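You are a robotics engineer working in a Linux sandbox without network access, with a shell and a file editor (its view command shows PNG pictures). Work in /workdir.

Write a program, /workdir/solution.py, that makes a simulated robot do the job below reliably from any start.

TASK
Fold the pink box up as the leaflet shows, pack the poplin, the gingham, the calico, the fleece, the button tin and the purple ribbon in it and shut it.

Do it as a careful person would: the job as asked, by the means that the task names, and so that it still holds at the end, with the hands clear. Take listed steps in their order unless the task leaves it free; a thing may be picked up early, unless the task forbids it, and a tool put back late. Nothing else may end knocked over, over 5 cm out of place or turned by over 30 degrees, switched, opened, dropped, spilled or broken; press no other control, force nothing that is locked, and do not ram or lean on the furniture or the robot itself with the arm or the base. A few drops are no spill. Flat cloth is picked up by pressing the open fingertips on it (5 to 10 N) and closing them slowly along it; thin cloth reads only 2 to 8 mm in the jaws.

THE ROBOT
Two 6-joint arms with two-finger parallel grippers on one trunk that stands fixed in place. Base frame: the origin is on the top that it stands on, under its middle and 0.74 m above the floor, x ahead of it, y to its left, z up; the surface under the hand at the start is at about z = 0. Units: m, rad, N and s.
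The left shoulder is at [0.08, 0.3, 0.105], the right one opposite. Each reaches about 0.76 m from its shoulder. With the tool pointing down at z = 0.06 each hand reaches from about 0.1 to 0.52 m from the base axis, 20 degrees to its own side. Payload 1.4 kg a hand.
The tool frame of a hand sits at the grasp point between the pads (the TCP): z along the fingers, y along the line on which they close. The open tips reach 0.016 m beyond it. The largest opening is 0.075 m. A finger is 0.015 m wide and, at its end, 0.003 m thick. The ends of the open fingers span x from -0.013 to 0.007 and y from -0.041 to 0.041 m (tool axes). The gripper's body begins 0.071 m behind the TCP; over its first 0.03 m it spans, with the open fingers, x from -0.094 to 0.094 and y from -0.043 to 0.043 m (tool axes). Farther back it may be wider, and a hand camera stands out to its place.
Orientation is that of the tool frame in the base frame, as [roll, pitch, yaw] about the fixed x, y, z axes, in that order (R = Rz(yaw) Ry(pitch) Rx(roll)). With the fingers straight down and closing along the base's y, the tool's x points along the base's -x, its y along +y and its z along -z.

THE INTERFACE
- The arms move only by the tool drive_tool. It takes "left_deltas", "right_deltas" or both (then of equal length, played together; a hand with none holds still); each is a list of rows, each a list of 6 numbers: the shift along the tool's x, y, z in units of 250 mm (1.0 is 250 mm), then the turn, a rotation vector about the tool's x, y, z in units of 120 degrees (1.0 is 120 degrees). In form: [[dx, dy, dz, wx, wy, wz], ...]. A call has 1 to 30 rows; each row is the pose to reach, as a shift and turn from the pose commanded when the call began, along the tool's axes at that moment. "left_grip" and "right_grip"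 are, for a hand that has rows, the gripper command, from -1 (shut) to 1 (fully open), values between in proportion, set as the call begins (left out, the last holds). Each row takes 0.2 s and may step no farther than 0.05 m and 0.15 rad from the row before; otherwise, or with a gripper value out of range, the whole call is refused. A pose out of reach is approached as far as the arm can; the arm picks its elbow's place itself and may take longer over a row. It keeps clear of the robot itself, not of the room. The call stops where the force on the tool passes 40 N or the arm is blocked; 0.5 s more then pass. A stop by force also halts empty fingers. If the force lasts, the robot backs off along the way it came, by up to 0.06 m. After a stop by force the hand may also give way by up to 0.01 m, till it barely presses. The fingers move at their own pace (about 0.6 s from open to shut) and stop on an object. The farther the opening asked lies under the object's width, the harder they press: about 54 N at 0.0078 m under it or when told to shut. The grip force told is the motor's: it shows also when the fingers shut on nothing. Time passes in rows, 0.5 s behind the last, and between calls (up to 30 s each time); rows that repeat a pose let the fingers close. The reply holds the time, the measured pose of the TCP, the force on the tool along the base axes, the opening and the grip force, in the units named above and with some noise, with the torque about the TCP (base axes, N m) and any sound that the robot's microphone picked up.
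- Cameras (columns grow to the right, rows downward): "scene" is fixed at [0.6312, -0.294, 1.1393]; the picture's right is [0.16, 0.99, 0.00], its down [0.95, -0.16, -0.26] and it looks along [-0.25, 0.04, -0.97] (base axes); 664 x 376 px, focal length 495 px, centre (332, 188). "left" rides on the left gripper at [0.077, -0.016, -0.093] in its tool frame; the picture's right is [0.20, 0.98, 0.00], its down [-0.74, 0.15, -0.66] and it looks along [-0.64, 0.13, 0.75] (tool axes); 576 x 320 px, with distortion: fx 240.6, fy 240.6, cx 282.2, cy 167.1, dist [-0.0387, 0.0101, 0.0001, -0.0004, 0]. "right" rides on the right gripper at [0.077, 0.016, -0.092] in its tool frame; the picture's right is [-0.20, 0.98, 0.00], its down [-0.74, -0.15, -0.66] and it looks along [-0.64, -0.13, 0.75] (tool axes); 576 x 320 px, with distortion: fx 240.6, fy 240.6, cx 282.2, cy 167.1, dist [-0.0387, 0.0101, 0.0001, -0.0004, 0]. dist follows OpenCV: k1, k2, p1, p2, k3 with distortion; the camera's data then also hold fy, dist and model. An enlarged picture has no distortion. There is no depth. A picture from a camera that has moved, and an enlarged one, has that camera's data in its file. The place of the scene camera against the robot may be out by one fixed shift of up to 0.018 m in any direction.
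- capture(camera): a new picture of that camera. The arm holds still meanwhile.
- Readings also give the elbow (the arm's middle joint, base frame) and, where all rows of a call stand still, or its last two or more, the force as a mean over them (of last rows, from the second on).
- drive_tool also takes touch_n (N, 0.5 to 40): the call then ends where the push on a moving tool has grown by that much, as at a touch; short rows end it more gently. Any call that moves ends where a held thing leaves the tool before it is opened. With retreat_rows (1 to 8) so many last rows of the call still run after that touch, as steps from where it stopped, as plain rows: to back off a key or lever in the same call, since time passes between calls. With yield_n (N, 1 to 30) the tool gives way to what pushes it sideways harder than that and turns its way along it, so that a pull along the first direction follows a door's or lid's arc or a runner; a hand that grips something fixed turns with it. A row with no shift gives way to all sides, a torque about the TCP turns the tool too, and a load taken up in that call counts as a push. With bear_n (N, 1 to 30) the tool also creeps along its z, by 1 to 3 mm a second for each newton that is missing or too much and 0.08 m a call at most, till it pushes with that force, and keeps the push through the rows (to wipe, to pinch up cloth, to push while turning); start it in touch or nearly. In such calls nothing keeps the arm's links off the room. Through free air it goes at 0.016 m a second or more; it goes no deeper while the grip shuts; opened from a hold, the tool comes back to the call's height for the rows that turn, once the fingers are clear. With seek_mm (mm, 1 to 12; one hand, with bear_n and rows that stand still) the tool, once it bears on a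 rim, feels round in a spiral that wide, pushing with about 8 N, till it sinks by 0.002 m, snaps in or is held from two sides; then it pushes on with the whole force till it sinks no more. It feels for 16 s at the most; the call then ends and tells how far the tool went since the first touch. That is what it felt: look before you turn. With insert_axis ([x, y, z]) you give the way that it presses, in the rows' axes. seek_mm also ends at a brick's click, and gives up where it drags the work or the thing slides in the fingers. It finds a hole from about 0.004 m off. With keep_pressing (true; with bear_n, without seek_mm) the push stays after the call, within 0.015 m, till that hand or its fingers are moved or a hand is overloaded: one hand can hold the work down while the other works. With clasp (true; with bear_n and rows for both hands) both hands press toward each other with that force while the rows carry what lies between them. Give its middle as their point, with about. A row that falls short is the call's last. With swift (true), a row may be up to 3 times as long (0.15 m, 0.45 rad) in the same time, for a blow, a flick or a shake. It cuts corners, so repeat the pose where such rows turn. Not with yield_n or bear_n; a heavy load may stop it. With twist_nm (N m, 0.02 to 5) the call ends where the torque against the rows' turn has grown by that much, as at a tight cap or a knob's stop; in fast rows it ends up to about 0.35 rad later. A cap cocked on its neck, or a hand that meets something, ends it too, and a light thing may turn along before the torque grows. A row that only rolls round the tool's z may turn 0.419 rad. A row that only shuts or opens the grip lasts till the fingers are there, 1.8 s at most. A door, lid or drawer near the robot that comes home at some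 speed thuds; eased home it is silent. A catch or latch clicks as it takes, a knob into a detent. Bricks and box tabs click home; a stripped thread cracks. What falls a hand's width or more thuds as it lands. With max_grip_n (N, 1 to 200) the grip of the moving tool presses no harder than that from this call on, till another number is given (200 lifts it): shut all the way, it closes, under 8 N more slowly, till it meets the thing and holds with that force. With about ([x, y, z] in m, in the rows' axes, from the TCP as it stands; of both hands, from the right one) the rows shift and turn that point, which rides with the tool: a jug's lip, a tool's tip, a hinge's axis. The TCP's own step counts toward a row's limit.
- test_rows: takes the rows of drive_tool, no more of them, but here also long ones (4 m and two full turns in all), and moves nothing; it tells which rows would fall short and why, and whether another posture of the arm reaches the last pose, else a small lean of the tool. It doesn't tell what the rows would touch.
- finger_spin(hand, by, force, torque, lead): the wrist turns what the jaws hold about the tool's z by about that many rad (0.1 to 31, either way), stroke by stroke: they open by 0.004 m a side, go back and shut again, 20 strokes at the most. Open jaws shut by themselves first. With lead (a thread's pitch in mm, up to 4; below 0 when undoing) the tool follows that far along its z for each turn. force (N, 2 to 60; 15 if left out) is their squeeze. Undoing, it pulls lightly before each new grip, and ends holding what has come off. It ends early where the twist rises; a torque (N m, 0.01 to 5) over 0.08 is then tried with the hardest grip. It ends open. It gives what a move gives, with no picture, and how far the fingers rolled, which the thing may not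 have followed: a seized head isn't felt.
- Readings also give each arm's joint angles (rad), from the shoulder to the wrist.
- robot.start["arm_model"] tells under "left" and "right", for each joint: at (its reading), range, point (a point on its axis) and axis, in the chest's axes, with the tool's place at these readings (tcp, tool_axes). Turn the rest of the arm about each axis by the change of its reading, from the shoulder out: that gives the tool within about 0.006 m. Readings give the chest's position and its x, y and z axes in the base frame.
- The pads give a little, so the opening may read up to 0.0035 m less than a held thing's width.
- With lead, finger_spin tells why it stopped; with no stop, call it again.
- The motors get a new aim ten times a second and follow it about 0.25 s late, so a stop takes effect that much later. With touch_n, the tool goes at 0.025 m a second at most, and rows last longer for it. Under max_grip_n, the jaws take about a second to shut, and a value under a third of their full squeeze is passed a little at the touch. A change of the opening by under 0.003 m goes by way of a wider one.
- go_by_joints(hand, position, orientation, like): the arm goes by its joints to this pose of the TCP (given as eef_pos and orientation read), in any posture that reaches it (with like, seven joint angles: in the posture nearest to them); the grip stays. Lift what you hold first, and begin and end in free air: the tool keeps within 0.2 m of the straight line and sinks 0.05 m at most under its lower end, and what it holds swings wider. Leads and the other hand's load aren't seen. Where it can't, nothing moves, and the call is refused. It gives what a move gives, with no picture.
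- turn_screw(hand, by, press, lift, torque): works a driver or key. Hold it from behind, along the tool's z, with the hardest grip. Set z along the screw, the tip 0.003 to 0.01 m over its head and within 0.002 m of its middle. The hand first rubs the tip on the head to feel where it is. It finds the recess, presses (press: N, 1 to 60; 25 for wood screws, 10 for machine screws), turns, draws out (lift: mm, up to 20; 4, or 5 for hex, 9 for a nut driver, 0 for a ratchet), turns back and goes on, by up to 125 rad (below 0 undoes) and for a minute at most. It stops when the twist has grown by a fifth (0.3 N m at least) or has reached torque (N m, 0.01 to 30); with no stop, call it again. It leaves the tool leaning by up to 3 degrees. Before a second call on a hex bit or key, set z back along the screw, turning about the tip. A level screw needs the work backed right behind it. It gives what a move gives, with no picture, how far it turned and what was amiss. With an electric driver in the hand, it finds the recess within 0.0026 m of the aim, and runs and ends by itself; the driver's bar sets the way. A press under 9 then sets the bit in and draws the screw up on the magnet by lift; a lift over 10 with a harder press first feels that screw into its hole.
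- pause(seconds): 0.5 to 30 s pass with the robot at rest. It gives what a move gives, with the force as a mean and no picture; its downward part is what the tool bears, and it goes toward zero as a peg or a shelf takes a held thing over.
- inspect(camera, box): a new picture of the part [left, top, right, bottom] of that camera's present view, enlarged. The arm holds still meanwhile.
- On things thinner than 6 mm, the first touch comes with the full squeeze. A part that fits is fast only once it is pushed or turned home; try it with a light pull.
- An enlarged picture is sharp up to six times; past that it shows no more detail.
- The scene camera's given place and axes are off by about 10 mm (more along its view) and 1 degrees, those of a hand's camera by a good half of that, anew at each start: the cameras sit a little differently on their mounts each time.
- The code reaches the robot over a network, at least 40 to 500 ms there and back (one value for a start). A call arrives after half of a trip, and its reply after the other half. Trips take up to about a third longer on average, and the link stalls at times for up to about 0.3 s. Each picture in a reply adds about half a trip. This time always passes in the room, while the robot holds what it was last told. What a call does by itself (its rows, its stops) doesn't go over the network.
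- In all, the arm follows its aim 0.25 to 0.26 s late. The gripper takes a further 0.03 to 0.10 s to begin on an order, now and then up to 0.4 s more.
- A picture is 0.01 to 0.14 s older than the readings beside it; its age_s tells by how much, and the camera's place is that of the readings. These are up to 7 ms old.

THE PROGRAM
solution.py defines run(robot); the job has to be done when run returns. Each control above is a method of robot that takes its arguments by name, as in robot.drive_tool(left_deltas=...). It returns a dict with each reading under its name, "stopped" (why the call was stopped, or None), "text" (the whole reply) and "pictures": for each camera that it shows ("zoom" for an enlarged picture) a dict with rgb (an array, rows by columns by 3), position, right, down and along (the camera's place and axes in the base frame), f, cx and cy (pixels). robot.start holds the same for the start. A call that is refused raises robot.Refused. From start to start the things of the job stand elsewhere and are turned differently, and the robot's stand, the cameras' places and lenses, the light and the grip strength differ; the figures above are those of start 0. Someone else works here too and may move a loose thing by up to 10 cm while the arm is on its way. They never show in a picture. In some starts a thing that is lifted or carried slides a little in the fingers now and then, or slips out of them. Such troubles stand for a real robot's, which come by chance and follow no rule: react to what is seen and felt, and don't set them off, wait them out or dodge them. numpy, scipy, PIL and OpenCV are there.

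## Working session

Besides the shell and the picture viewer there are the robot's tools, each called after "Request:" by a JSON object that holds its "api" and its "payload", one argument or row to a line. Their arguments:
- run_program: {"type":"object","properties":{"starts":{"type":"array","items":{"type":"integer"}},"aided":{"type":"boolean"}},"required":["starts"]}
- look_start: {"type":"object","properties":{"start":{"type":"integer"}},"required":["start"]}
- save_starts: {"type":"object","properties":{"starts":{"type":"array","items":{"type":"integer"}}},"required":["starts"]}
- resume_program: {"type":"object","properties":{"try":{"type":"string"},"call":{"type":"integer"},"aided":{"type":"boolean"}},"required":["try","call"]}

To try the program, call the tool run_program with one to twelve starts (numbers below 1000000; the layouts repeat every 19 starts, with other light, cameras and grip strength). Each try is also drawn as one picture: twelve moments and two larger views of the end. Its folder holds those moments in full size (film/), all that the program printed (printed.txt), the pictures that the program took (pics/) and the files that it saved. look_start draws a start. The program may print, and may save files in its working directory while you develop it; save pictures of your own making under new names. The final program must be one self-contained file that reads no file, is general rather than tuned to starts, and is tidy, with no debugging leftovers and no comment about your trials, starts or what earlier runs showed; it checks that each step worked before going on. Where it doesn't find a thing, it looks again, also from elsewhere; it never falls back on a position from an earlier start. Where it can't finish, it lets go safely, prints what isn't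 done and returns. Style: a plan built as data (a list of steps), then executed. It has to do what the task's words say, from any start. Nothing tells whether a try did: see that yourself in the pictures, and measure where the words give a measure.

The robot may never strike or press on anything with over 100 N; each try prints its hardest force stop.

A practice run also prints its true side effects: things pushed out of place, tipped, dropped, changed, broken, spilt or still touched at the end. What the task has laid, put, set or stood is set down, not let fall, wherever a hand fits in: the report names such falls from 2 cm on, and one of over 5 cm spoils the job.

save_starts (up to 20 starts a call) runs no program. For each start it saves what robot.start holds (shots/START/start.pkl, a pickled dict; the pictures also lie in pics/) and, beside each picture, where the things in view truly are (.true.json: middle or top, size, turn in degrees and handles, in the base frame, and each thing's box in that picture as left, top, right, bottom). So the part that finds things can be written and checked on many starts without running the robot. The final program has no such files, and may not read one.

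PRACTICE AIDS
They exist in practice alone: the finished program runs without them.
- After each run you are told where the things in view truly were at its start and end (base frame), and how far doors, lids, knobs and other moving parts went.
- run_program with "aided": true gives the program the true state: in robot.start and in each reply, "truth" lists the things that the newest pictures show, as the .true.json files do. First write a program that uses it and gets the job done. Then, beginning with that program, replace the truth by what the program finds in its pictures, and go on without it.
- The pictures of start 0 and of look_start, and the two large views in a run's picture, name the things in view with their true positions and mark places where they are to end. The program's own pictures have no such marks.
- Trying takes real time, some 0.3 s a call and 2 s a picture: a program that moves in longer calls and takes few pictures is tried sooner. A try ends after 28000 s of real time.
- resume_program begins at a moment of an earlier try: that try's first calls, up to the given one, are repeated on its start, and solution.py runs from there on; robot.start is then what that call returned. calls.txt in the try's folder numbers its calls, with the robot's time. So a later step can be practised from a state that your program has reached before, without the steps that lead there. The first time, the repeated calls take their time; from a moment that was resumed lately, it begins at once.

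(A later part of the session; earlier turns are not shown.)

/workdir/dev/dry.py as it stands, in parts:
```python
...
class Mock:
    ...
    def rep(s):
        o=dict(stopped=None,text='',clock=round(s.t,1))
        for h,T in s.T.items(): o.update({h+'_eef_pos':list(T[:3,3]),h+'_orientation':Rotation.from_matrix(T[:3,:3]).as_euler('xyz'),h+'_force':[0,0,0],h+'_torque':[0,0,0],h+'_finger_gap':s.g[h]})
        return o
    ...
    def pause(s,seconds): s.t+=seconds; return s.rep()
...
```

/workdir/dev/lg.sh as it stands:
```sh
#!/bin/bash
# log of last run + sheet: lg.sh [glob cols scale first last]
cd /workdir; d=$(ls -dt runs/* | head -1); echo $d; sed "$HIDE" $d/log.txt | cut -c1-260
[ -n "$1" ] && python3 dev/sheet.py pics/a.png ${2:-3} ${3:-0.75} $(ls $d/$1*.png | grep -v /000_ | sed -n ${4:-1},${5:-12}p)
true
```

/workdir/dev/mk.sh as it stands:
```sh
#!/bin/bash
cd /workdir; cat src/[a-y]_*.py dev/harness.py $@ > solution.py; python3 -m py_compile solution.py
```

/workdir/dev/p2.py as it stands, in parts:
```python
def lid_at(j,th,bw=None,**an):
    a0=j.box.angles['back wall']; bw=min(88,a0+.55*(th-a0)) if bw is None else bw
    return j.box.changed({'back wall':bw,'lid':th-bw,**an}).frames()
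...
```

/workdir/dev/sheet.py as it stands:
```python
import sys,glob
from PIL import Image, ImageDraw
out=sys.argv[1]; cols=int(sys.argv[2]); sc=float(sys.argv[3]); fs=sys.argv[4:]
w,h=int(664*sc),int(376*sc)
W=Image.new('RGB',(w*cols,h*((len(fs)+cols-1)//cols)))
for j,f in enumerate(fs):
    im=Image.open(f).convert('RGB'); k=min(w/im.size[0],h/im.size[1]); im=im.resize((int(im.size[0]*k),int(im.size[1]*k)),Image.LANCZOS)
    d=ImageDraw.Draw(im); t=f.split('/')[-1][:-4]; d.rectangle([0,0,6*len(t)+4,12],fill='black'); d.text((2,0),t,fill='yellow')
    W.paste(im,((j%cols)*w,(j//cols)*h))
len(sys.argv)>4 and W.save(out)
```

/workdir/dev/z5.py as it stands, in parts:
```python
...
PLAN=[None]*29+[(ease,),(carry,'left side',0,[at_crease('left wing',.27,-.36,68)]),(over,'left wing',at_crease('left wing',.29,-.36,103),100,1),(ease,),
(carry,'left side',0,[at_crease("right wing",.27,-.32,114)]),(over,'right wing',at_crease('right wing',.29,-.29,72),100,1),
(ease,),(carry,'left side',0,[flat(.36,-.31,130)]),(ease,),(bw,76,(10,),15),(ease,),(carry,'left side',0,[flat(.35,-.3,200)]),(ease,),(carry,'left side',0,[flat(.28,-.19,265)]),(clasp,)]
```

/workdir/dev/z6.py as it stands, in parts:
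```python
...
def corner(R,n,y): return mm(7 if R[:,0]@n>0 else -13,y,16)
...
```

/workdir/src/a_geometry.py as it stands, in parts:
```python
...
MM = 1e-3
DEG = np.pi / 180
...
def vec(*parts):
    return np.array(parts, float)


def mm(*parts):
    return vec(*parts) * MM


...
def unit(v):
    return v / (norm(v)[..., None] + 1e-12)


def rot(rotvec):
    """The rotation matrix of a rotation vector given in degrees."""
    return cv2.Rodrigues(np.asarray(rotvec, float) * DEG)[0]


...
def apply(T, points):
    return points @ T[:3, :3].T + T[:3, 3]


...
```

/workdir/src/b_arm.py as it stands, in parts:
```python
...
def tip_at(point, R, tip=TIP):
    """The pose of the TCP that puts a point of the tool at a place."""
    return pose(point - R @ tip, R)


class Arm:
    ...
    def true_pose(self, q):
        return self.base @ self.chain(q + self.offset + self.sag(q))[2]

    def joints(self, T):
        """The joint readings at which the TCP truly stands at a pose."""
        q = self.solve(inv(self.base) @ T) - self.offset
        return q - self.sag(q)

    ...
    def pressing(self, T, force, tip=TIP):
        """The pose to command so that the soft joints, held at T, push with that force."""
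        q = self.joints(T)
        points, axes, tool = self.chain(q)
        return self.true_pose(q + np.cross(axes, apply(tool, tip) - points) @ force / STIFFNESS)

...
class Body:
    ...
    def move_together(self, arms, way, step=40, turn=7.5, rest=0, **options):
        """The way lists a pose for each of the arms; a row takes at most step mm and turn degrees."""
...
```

Request:
{"api": "resume_program", "payload": {
  "try": "062_start15",
  "call": 614,
  "aided": true
}}

```text
start 15: the program ran to its end; ended at 1261 s after 54 calls; force stops 0; side effects: kit box lid is still touched; kit box right dust is still touched; kit box left dust is still touched; picture: runs/064_start15/film.png
truly, at the start (base frame, m): pink box middle [0.313, -0.298, 0.002], turned 84.0 degrees; poplin middle [0.279, 0.215, 0.016], turned -35.0 degrees; gingham middle [0.367, 0.146, 0.016], turned -40.0 degrees; calico middle [0.231, 0.153, 0.016], turned -41.0 degrees; fleece middle [0.32, 0.084, 0.016], turned -36.0 degrees; button tin middle [0.189, 0.087, 0.017], turned -38.0 degrees; purple ribbon middle [0.268, 0.026, 0.017], turned -38.0 degrees; pink box front wall middle [0.404, -0.308, 0.002], turned to -0.0 degrees (shut 90.0, open 0.0); pink box wall top middle [0.426, -0.311, 0.002], turned to -0.0 degrees (shut 90.0, open 0.0); pink box inner wall middle [0.448, -0.313, 0.002], turned to 0.0 degrees (shut 90.0, open 0.0); pink box right front ear middle [0.418, -0.188, 0.002], turned to 0.0 degrees (shut 90.0, open 0.0); pink box left front ear middle [0.391, -0.429, 0.002], turned to 0.0 degrees (shut 90.0, open 0.0); pink box right side middle [0.326, -0.178, 0.002], turned to 0.0 degrees (shut 90.0, open 0.0); pink box left side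 middle [0.299, -0.418, 0.002], turned to 0.0 degrees (shut 90.0, open 0.0); pink box back wall middle [0.222, -0.288, 0.002], turned to -0.0 degrees (shut 90.0, open 0.0); pink box right back ear middle [0.236, -0.168, 0.002], turned to 0.0 degrees (shut 90.0, open 0.0)
truly, at the end (base frame, m): pink box middle [0.253, -0.177, 0.015], turned -100.0 degrees; poplin middle [0.246, -0.231, 0.025], turned -10.0 degrees; gingham middle [0.256, -0.176, 0.025], turned -10.0 degrees; calico middle [0.242, -0.231, 0.041], turned -9.0 degrees; fleece middle [0.252, -0.175, 0.041], turned -10.0 degrees; button tin middle [0.238, -0.113, 0.02], turned -43.0 degrees; purple ribbon middle [0.292, -0.123, 0.03], turned -43.0 degrees; pink box right lid wing middle [0.249, -0.288, 0.106], turned to 26.7 degrees (shut 90.0, open 0.0); pink box left lid wing middle [0.285, -0.072, 0.103], turned to 34.7 degrees (shut 90.0, open 0.0); pink box right side middle [0.233, -0.277, 0.035], turned to 90.0 degrees (shut 90.0, open 0.0); pink box left side middle [0.267, -0.076, 0.034], turned to 88.3 degrees (shut 90.0, open 0.0); pink box lid middle [0.273, -0.18, 0.109], turned to 54.6 degrees (shut 90.0, open 0.0); pink box lid flap middle [0.208, -0.169, 0.144], turned to 60.5 degrees (shut 90.0, open 0.0); pink box left front ear middle [0.197, -0.088, 0.022], turned to 89.5 degrees (shut 90.0, open 0.0); pink box back wall middle [0.324, -0.189, 0.048], turned to 76.3 degrees (shut 90.0, open 0.0); pink box wall top middle [0.18, -0.164, 0.041], turned to 81.9 degrees (shut 90.0, open 0.0)
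truly, parts that move: pink box front wall turns from 90 (shut) to 0 (open) degrees: -0 at the start, -0 to -0 on the way, -0 at the end; pink box wall top turns from 90 (shut) to 0 (open) degrees: -0 at the start, -0 to 81.9 on the way, 81.9 at the end; pink box inner wall turns from 90 (shut) to 0 (open) degrees: 0 at the start, 0 to 0 on the way, 0 at the end; pink box right front ear turns from 90 (shut) to 0 (open) degrees: 0 at the start, 0 to 89.5 on the way, 89.5 at the end; pink box left front ear turns from 90 (shut) to 0 (open) degrees: 0 at the start, 0 to 90 on the way, 89.5 at the end; pink box right side turns from 90 (shut) to 0 (open) degrees: 0 at the start, 0 to 91 on the way, 90 at the end; pink box left side turns from 90 (shut) to 0 (open) degrees: 0 at the start, 0 to 88.4 on the way, 88.3 at the end; pink box back wall turns from 90 (shut) to 0 (open) degrees: -0 at the start, -0 to 76.3 on the way, 76.3 at the end
```

```bash
cd /workdir && HIDE='s/ \(FW\|WT\|IW\|.[FB]E\|.S\|FL\)[0-9]\S*//g;/^#/d;/^ \[/d;/^ fit/d;/^over/d;/ease/d;s/ M \[[^]]*\]//' dev/lg.sh 'pics/*t' 4 0.55 1 20
```

```text
runs/064_start15
resumed 062_start15/state_1179.9_0.2749.pkl 1179.9
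(140, 50) l tip [-98.   -4.6  94.6] err [-0.8  1.9  0.3] [-0.  -0.1  0.3] F [-1.  -0.3 -0.1] gap 59.1 T[[0.273, -0.184, 0.002] -97.0 0] LID42 LW54 RW45
(140, 50) r tip [96.8 -4.1 91.8] err [-0.4  2.4 -2.5] [-0.5  1.5 -0.4] F [0.6 1.  0.9] gap 58.9 
(138, 52) l tip [-90.6  -4.7  96.9] err [-0.7  0.2 -0.2] [-0.1  0.3 -0.3] F [-1.1  0.2  0.1] gap 60.0 T[[0.271, -0.182, 0.002] -97.0 0] LID40 LW55 RW45
(138, 52) r tip [89.8 -4.  93.8] err [-0.1  0.8 -3.2] [-0.5  1.6 -0.3] F [ 1.7  0.3 -0.3] gap 60.0 
(135, 75) l tip [-78.7  -3.4  99.5] err [-4.3  0.6  0.2] [-0.3  0.4  0.4] F [-3.7 -0.5  0.1] gap 75.0 T[[0.262, -0.179, 0.002] -98.0 0] LID37 LW56 RW46
(135, 75) r tip [77.3 -3.2 95.6] err [ 2.9  0.8 -3.7] [-0.7  0.8 -0.6] F [4.5 0.9 0.6] gap 75.0 
(133, 99) l tip [-79.3   3.5 100.6] err [-18.7   5.8  -1.2] [-0.5  3.   2.1] F [-9.  -0.7  0.9] gap 75.0 T[[0.262, -0.175, 0.002] -98.0 0] LID38 LW60 RW46
(133, 99) r tip [72.4  2.6 96.9] err [11.9  4.9 -4.9] [-0.3 -1.4 -2.2] F [ 9.6 -0.   0.8] gap 75.0 
(156, 99) l tip [-79.   -5.5  80.2] err [-19.7  13.9  15.7] [0.3 2.  5.8] F [-11.6  -0.6   8.7] gap 75.2 T[[0.262, -0.175, 0.001] -98.0 0] LID59 LW56 RW55
(156, 99) r tip [70.6 -4.8 77.1] err [11.2 14.6 12.6] [ 1.1 -0.6 -5.5] F [14.7 -1.5 15.2] gap 75.2 
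(156, 90) l tip [-82.9  -8.6  76.8] err [-6.8 10.8 12.4] [1.  0.2 3. ] F [-3.9  0.   4.8] gap 75.0 T[[0.262, -0.175, 0.002] -98.0 0] LID59 LW49 RW51
(156, 90) r tip [73.3 -6.8 72.6] err [-2.9 12.7  8.2] [ 1.6  2.7 -2.5] F [2.1 0.8 5.7] gap 75.0 
(163, 90) l tip [-83.2 -20.8  97.9] err [-3.5  0.8 -4.1] [-0.8  0.7  0.9] F [-0.9  0.1  0.4] gap 75.0 T[[0.253, -0.177, 0.015] -100.0 10] BW76 LID55 LW35 RW27
(163, 90) r tip [ 79.6 -24.   96.1] err [ 0.  -2.4 -5.8] [-1.9  1.3 -0.4] F [ 0.8  0.2 -1.5] gap 75.0 
30 s l tip [-83.2 -20.4  98.5] err [-2.7  1.5 -2.1] [-0.5  0.3  0.8] F [-0.4  0.6  0.3] gap 75.0 T[[0.253, -0.177, 0.015] -100.0 11] BW76 LID55 LW35 RW27
== done 50 wings3 call 668 t 1261.4
```

View /workdir/pics/a.png

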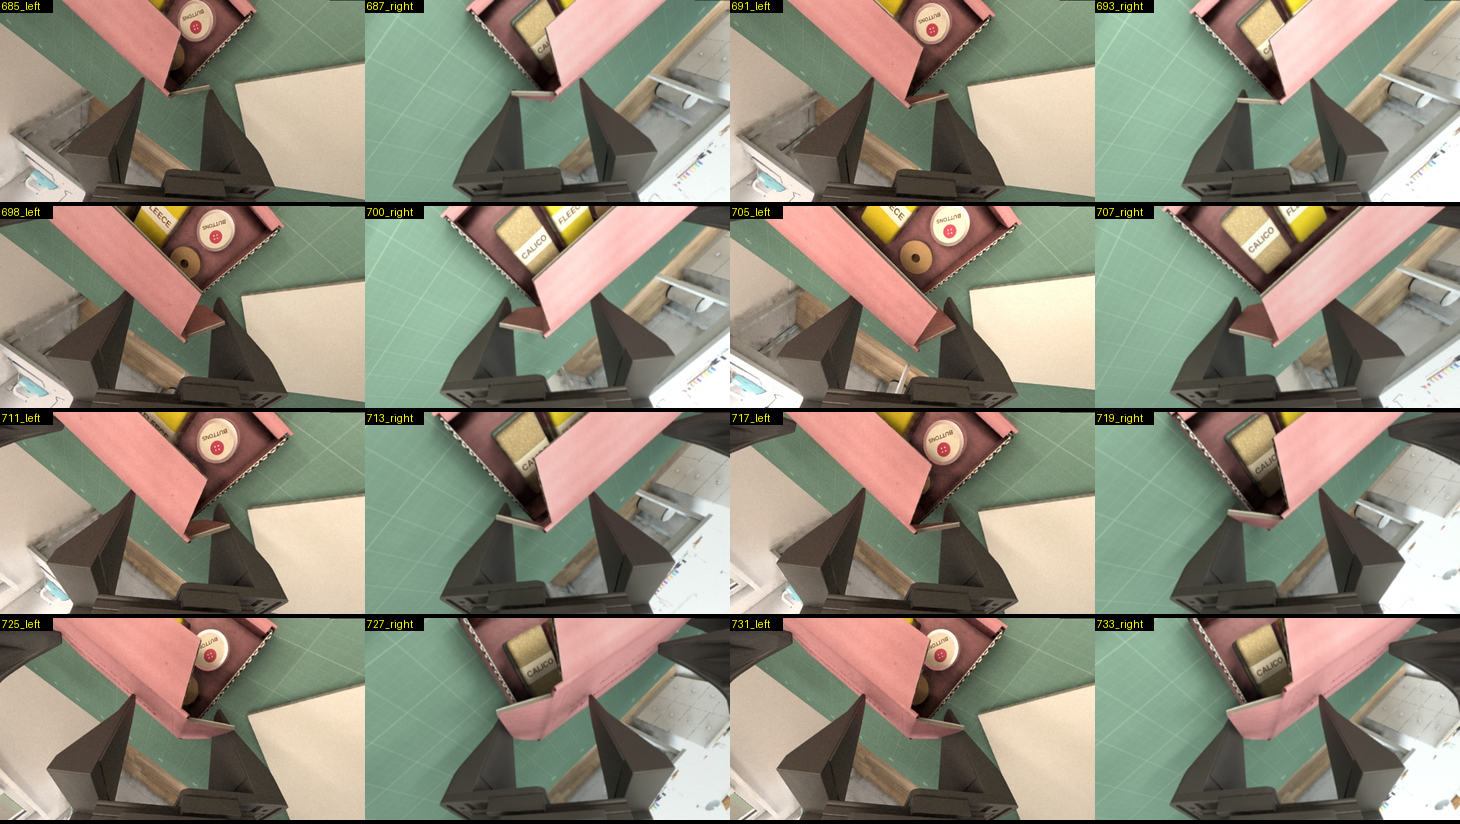

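```bash
cd /workdir && head -n -4 dev/z5.py; for r in 053 054; do sed 's/ \(FW\|WT\|IW\|.[FB]E\|.S\|FL\)[0-9]\S*//g;s/ M \[[^]]*\]//' runs/${r}_start15/log.txt | sed -n '/done 42/,$p' | cut -c1-220 | head -12; done
```

```text
def wing_touch(j,B,arm,theta,w,o,off=0,f=0,fr=0,fn=0,bb=12,u=218):
    s=np.sign(B[1,0])*(1 if arm is j.left else -1); name='right wing' if s>0 else 'left wing'
    fs=Box(B,{**j.box.angles,'back wall':min(theta,90),'lid':max(0,theta-90),name:w}).frames()
    tilt,lean,spin=o
    R=B[:3,:3]@rot(X*lean)@rot(Y*s*tilt)@rot(Z*spin)@DOWN
    p=apply(fs[name],mm(s*(96.8+bb),u,0))+B[:3,0]*s*(off+2.5)*MM
    return arm.pressing(tip_at(p,R),-B[:3,0]*s*f-fs['lid'][:3,1]*fr+fs['lid'][:3,2]*fn)
def clasp(j,W=100,F=5):
    b=j.body; B=j.box.T; a0=j.box.angles['back wall']; opts={}
    for arm in b.arms:
        opts[arm.side]=j.choose(arm,[(t,l,sp) for l in (0,10,20,30,-10) for t in (35,45,55) for sp in (90,-90)],lambda o:[wing_touch(j,B,arm,th,W,o,off) for th in (a0,70,100,130,165) for off in (0,30)],.12)
    log('#',opts)
    at=lambda th,w,**k:[wing_touch(j,B,arm,th,w,opts[arm.side],**k) for arm in b.arms]
    def rep(th,w):
        b.picture(); b.picture(j.right)
        for arm,T in zip(b.arms,at(th,w)): show(arm,(th,w),T); Spy.fresh=set()
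    for arm,T in zip(b.arms,at(a0,90,off=45)): b.travel(arm,b.within_reach(arm,pose(Z*.07)@T),gap=0,above=150); b.move(arm,[T])
    b.move_together(b.arms,[at(a0,90,off=25),at(a0,90,off=8,f=1.5),at(a0,W,f=F)],step=6,rest=1); rep(a0,W)
    for th,fr in ((60,0),(80,.7),(95,1.2),(112,1.2),(128,.7),(140,.3),(152,0),(163,0)):
        b.move_together(b.arms,[at(t,W,f=F,fr=fr,fn=.45) for t in (th-8,th)],step=8,rest=1); rep(th,W)
    b.robot.pause(seconds=15)
    b.move_together(b.arms,[at(163,87,f=1,fn=.2),at(163,87,off=25)],step=6,rest=1); rep(163,87)
== done 42 carry call 504 t 935.3
# {'left': (55, 0, 90), 'right': (35, 20, 90)}
(np.float64(33.28419631788407), 100) l tip [-99.  187.3  91. ] err [-0.3 -0.  -1. ] [ 1.  -0.  -0.5] F [-4.8 -0.8 -0.4] gap 0.0 T[[0.277, -0.19, 0.002] -92.0 0] BW37 LW55 RW64
(np.float64(33.28419631788407), 100) r tip [ 94.6 185.3  87.9] err [-4.1 -2.  -4. ] [-0.5  2.7  1. ] F [ 4.5 -0.7  0.1] gap 0.0 
(60, 100) l tip [-97.8 133.9 130.3] err [ 0.9 -0.4 -4. ] [ 0.4 -0.  -1. ] F [-3.9  1.9 -0.1] gap 0.0 T[[0.241, -0.186, 0.015] -94.0 9] BW38 LW55 RW62
(60, 100) r tip [ 94.8 132.4 129.5] err [-3.9 -2.  -4.8] [-0.8  2.4  1.1] F [ 4.4  0.3 -0. ] gap 0.0 
(80, 100) l tip [-98.8  83.2 139.8] err [-0.  -1.9 -8. ] [-0.3  0.8 -0.7] F [-3.9  0.1 -0.8] gap 0.0 T[[0.195, -0.182, 0.02] -95.0 11] BW39 LW55 RW60
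(80, 100) r tip [ 95.   79.7 142.5] err [-3.7 -5.4 -5.3] [-1.7  2.2  1.2] F [4.2 0.6 0.1] gap 0.0 
(95, 100) l tip [-97.4  50.5 139.1] err [ 1.3  0.3 -7.4] [ 0.   0.8 -0.4] F [-2.9  1.5  0.1] gap 0.0 T[[0.183, -0.181, 0.012] -96.0 5] BW55 LID2 LW55 RW55
(95, 100) r tip [ 96.6  46.2 141.5] err [-2.1 -4.  -4.9] [-1.8  1.7  1. ] F [3.5 0.9 0.4] gap 0.0 
(112, 100) l tip [-96.1  24.6 137.6] err [2.6 4.6 2. ] [ 1.3 -0.7 -0.1] F [-3.1  1.   1.8] gap 0.0 T[[0.179, -0.179, 0.006] -95.0 2] BW66 LID5 LW55 RW54
(112, 100) r tip [ 97.9  23.8 133.4] err [-0.8  3.7 -2.2] [-0.   1.5  0.8] F [3.7 1.6 1. ] gap 0.0 
```

```bash
cd /workdir && cat > dev/p5.py <<'E'
def cage(j,arm,o,th,bw,ph,al,f=0,fz=.25,out=0,up=0,u=216):
    B=j.box.T; s=-1 if arm is j.left else 1; Fr=lid_at(j,th,bw)['lid']; c,n=np.cos(ph*DEG),np.sin(ph*DEG)
    x,d=96.8+31.3*c+1.5*n+out,1.5+31.3*n-1.5*c; dt=75*np.sin(al*DEG)
    J=Fr[:3,:3]@vec(-s*np.cos(al*DEG),0,-np.sin(al*DEG)); D=B[:3,:3]@rot(X*o[0])@-Z; z=unit(D-J*(D@J)); R=np.c_[np.cross(J*o[1],z),J*o[1],z]
    p=apply(Fr,mm(s*(x-(dt-d)*np.tan(al*DEG)),u,dt))
    return arm.pressing(tip_at(p+Z*up*MM,R,corner(R,Fr[:3,2],-o[1]*37.5)),-B[:3,0]*s*f-Z*fz,mm(0,-o[1]*37.5,8))
def wings3(j,t0=134,t1=157):
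    b=j.body; L=j.left; bias={a.side:np.zeros(6) for a in b.arms}
    def go(th,bw,ph,al,f,tag=1,servo=0,**k):
        want=[cage(j,a,j.os[a.side],th,bw,ph,al,0,0,**k) for a in b.arms]
        b.move_together(b.arms,[[a.true_pose(a.joints(cage(j,a,j.os[a.side],th,bw,ph,al,f,**k))+bias[a.side]) for a in b.arms]],step=5,turn=2,rest=1)
        for a,T in zip(b.arms,want): bias[a.side]+=servo*(a.joints(T)-a.joints(a.now))
        if tag: rep(j,(th,ph,al),zip(b.arms,want),L,j.right)
    go(147,88,50,25,0,0,.6,out=8); go(147,88,50,25,0,1,.4,out=6); go(147,86,55,25,1.8); go(138,80,62,28,2); go(135,78,75,31,2.2); go(t0,78,88,33,2.5,0); go(t0,78,99,33,2.8); go(145,84,99,33,2.8,0); go(t1,88,99,33,2.8)
    go(t1,88,90,30,0,out=12); go(163,88,90,27,0,0,out=16); b.robot.pause(seconds=10)
    go(163,88,90,27,0,out=16,up=50); b.robot.pause(seconds=30); rep(j,'30 s',[(L,None)],L,j.right)
PLAN[50:]=[(wings3,)]
E
dev/mk.sh dev/clash.py dev/y[1-6].py dev/z[1-6].py dev/p[1235].py && python3 dev/dry.py 062 614
```

```text
== done 50 wings3 call 674 t 1271.4
```

Request:
{"api": "resume_program", "payload": {
  "try": "062_start15",
  "call": 614,
  "aided": true
}}

```text
start 15: the program ran to its end; ended at 1266 s after 60 calls; force stops 0; side effects: none; picture: runs/065_start15/film.png
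truly, at the start (base frame, m): pink box middle [0.313, -0.298, 0.002], turned 84.0 degrees; poplin middle [0.279, 0.215, 0.016], turned -35.0 degrees; gingham middle [0.367, 0.146, 0.016], turned -40.0 degrees; calico middle [0.231, 0.153, 0.016], turned -41.0 degrees; fleece middle [0.32, 0.084, 0.016], turned -36.0 degrees; button tin middle [0.189, 0.087, 0.017], turned -38.0 degrees; purple ribbon middle [0.268, 0.026, 0.017], turned -38.0 degrees; pink box front wall middle [0.404, -0.308, 0.002], turned to -0.0 degrees (shut 90.0, open 0.0); pink box wall top middle [0.426, -0.311, 0.002], turned to -0.0 degrees (shut 90.0, open 0.0); pink box inner wall middle [0.448, -0.313, 0.002], turned to 0.0 degrees (shut 90.0, open 0.0); pink box right front ear middle [0.418, -0.188, 0.002], turned to 0.0 degrees (shut 90.0, open 0.0); pink box left front ear middle [0.391, -0.429, 0.002], turned to 0.0 degrees (shut 90.0, open 0.0); pink box right side middle [0.326, -0.178, 0.002], turned to 0.0 degrees (shut 90.0, open 0.0); pink box left side middle [0.299, -0.418, 0.002], turned to 0.0 degrees (shut 90.0, open 0.0); pink box back wall middle [0.222, -0.288, 0.002], turned to -0.0 degrees (shut 90.0, open 0.0); pink box right back ear middle [0.236, -0.168, 0.002], turned to 0.0 degrees (shut 90.0, open 0.0)
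truly, at the end (base frame, m): pink box middle [0.249, -0.179, 0.002], turned -98.0 degrees; poplin middle [0.244, -0.233, 0.011], turned -9.0 degrees; calico middle [0.243, -0.233, 0.027], turned -8.0 degrees; button tin middle [0.231, -0.114, 0.012], turned -41.0 degrees; pink box right lid wing middle [0.239, -0.276, 0.063], turned to 86.6 degrees (shut 90.0, open 0.0); pink box left lid wing middle [0.266, -0.082, 0.063], turned to 85.4 degrees (shut 90.0, open 0.0); pink box lid middle [0.262, -0.181, 0.074], turned to 59.1 degrees (shut 90.0, open 0.0); pink box right side middle [0.234, -0.28, 0.021], turned to 89.5 degrees (shut 90.0, open 0.0); pink box left side middle [0.263, -0.078, 0.021], turned to 88.3 degrees (shut 90.0, open 0.0); pink box lid flap middle [0.192, -0.171, 0.1], turned to 60.5 degrees (shut 90.0, open 0.0); pink box right back ear middle [0.305, -0.267, 0.021], turned to 90.0 degrees (shut 90.0, open 0.0); pink box left back ear middle [0.327, -0.109, 0.021], turned to 90.0 degrees (shut 90.0, open 0.0); pink box left front ear middle [0.192, -0.092, 0.022], turned to 89.5 degrees (shut 90.0, open 0.0); pink box right front ear middle [0.17, -0.246, 0.021], turned to 89.5 degrees (shut 90.0, open 0.0); pink box wall top middle [0.181, -0.169, 0.041], turned to 81.9 degrees (shut 90.0, open 0.0); pink box back wall middle [0.319, -0.189, 0.021], turned to 90.6 degrees (shut 90.0, open 0.0)
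truly, parts that move: pink box front wall turns from 90 (shut) to 0 (open) degrees: -0 at the start, -0 to 89.3 on the way, 89.3 at the end; pink box wall top turns from 90 (shut) to 0 (open) degrees: -0 at the start, -0 to 81.9 on the way, 81.9 at the end; pink box inner wall turns from 90 (shut) to 0 (open) degrees: 0 at the start, 0 to 96.9 on the way, 96.9 at the end; pink box right front ear turns from 90 (shut) to 0 (open) degrees: 0 at the start, 0 to 89.5 on the way, 89.5 at the end; pink box left front ear turns from 90 (shut) to 0 (open) degrees: 0 at the start, 0 to 89.5 on the way, 89.5 at the end; pink box right side turns from 90 (shut) to 0 (open) degrees: 0 at the start, 0 to 90.8 on the way, 89.5 at the end; pink box left side turns from 90 (shut) to 0 (open) degrees: 0 at the start, 0 to 88.4 on the way, 88.3 at the end; pink box back wall turns from 90 (shut) to 0 (open) degrees: -0 at the start, -0 to 90.6 on the way, 90.6 at the end
```

```bash
cd /workdir && HIDE='s/ \(FW\|WT\|IW\|.[FB]E\|.S\|FL\)[0-9]\S*//g;/^#/d;/^ \[/d;/^ fit/d;/^over/d;/ease/d;s/ M \[[^]]*\]//' dev/lg.sh 'pics/*t' 4 0.55 1 20
```

```text
runs/065_start15
resumed 062_start15/state_1179.9_0.2749.pkl 1179.9
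(147, 50, 25) l tip [-88.3 -15.5  86.2] err [0.2 1.3 0.5] [ 0.3 -0.2  0.2] F [-0.6 -0.1  0. ] gap 75.0 T[[0.256, -0.182, 0.002] -97.0 0] LID44 LW54 RW45
(147, 50, 25) r tip [ 87.6 -14.8  84. ] err [-0.8  1.9 -1.8] [ 0.   0.7 -0.1] F [0.4 0.9 0.7] gap 74.7 
(147, 55, 25) l tip [-81.2 -15.6  87. ] err [ 0.1 -0.2  1.3] [-0.1  0.1 -0.3] F [-2.8 -0.1 -0.4] gap 75.0 T[[0.253, -0.178, 0.002] -98.0 0] BW91 LID42 LW60 RW53
(147, 55, 25) r tip [ 80.4 -16.2  85. ] err [-0.8 -0.8 -0.7] [-0.2  0.6  0.1] F [2.  0.7 0.4] gap 75.0 
(138, 62, 28) l tip [-79.2  -7.2  98.3] err [-0.7 -2.7 -0.1] [-0.2  0.4 -0.5] F [-1.2  0.8  0.9] gap 75.0 T[[0.248, -0.177, 0.002] -97.0 0] BW84 LID36 LW67 RW57
(138, 62, 28) r tip [78.8 -7.4 95.9] err [ 0.3 -2.9 -2.5] [-0.5  0.2  0.2] F [ 1.6 -0.2 -0.6] gap 75.0 
(135, 75, 31) l tip [-74.1  -4.3 100. ] err [-1.5 -3.  -1.5] [-0.6  0.4 -0.9] F [-1.7  0.7  0. ] gap 75.0 T[[0.248, -0.177, 0.002] -97.0 0] BW82 LID36 LW79 RW65
(135, 75, 31) r tip [75.5 -4.5 98.1] err [ 2.9 -3.2 -3.4] [-0.4 -0.5  0.3] F [ 2.5  0.3 -0.2] gap 75.0 
(134, 99, 33) l tip [-67.9  -2.5 100.3] err [-8.2 -1.5 -1.9] [-0.3  1.6  0.2] F [-3.5  0.2  0.5] gap 75.0 T[[0.247, -0.174, 0.002] -97.0 0] LID36 LW94 RW79
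(134, 99, 33) r tip [65.4 -2.5 98.7] err [ 5.8 -1.5 -3.6] [-0.9 -1.4 -0.3] F [ 4.1  0.5 -0.7] gap 75.0 
(157, 99, 33) l tip [-60.4 -30.9  63.2] err [-2.  -5.9 -0.8] [-1.1  1.  -0.6] F [-1.9  0.2  0.7] gap 75.0 T[[0.248, -0.174, 0.002] -97.0 0] BW90 LID58 LW107 RW90
(157, 99, 33) r tip [ 58.4 -32.   63.3] err [ 0.1 -7.  -0.8] [-1.5 -0.5  0.3] F [ 2.2 -0.4  1.3] gap 75.0 
(157, 90, 30) l tip [-76.2 -27.5  64.9] err [ 0.5 -3.2 -0.7] [-0.4 -0.2 -0.2] F [0.3 0.2 0.4] gap 75.0 T[[0.249, -0.179, 0.002] -98.0 0] BW90 LID57 LW85 RW87
(157, 90, 30) r tip [ 73.5 -27.8  63.4] err [-3.2 -3.5 -2.2] [-0.9  0.5  0.2] F [-0.2 -0.4  0.2] gap 74.7 
(163, 90, 27) l tip [-81.3 -29.9 102.9] err [ 0.1 -4.2 -3.4] [-1.   0.6 -0.5] F [ 0.   0.2 -0.6] gap 75.0 T[[0.249, -0.179, 0.002] -98.0 0] BW91 LID59 LW85 RW87
(163, 90, 27) r tip [ 79.1 -27.8 103.8] err [-2.1 -2.1 -2.5] [-1.1  0.7  0.1] F [-0.1  0.1 -0.5] gap 74.7 
30 s l tip [-81.2 -29.7 103.6] err [ 1.  -0.5 -1.6] [-0.3  0.1 -0.1] F [-0.1  0.  -0.3] gap 75.0 T[[0.249, -0.179, 0.002] -98.0 0] BW91 LID59 LW85 RW87
== done 50 wings3 call 674 t 1266.0
```

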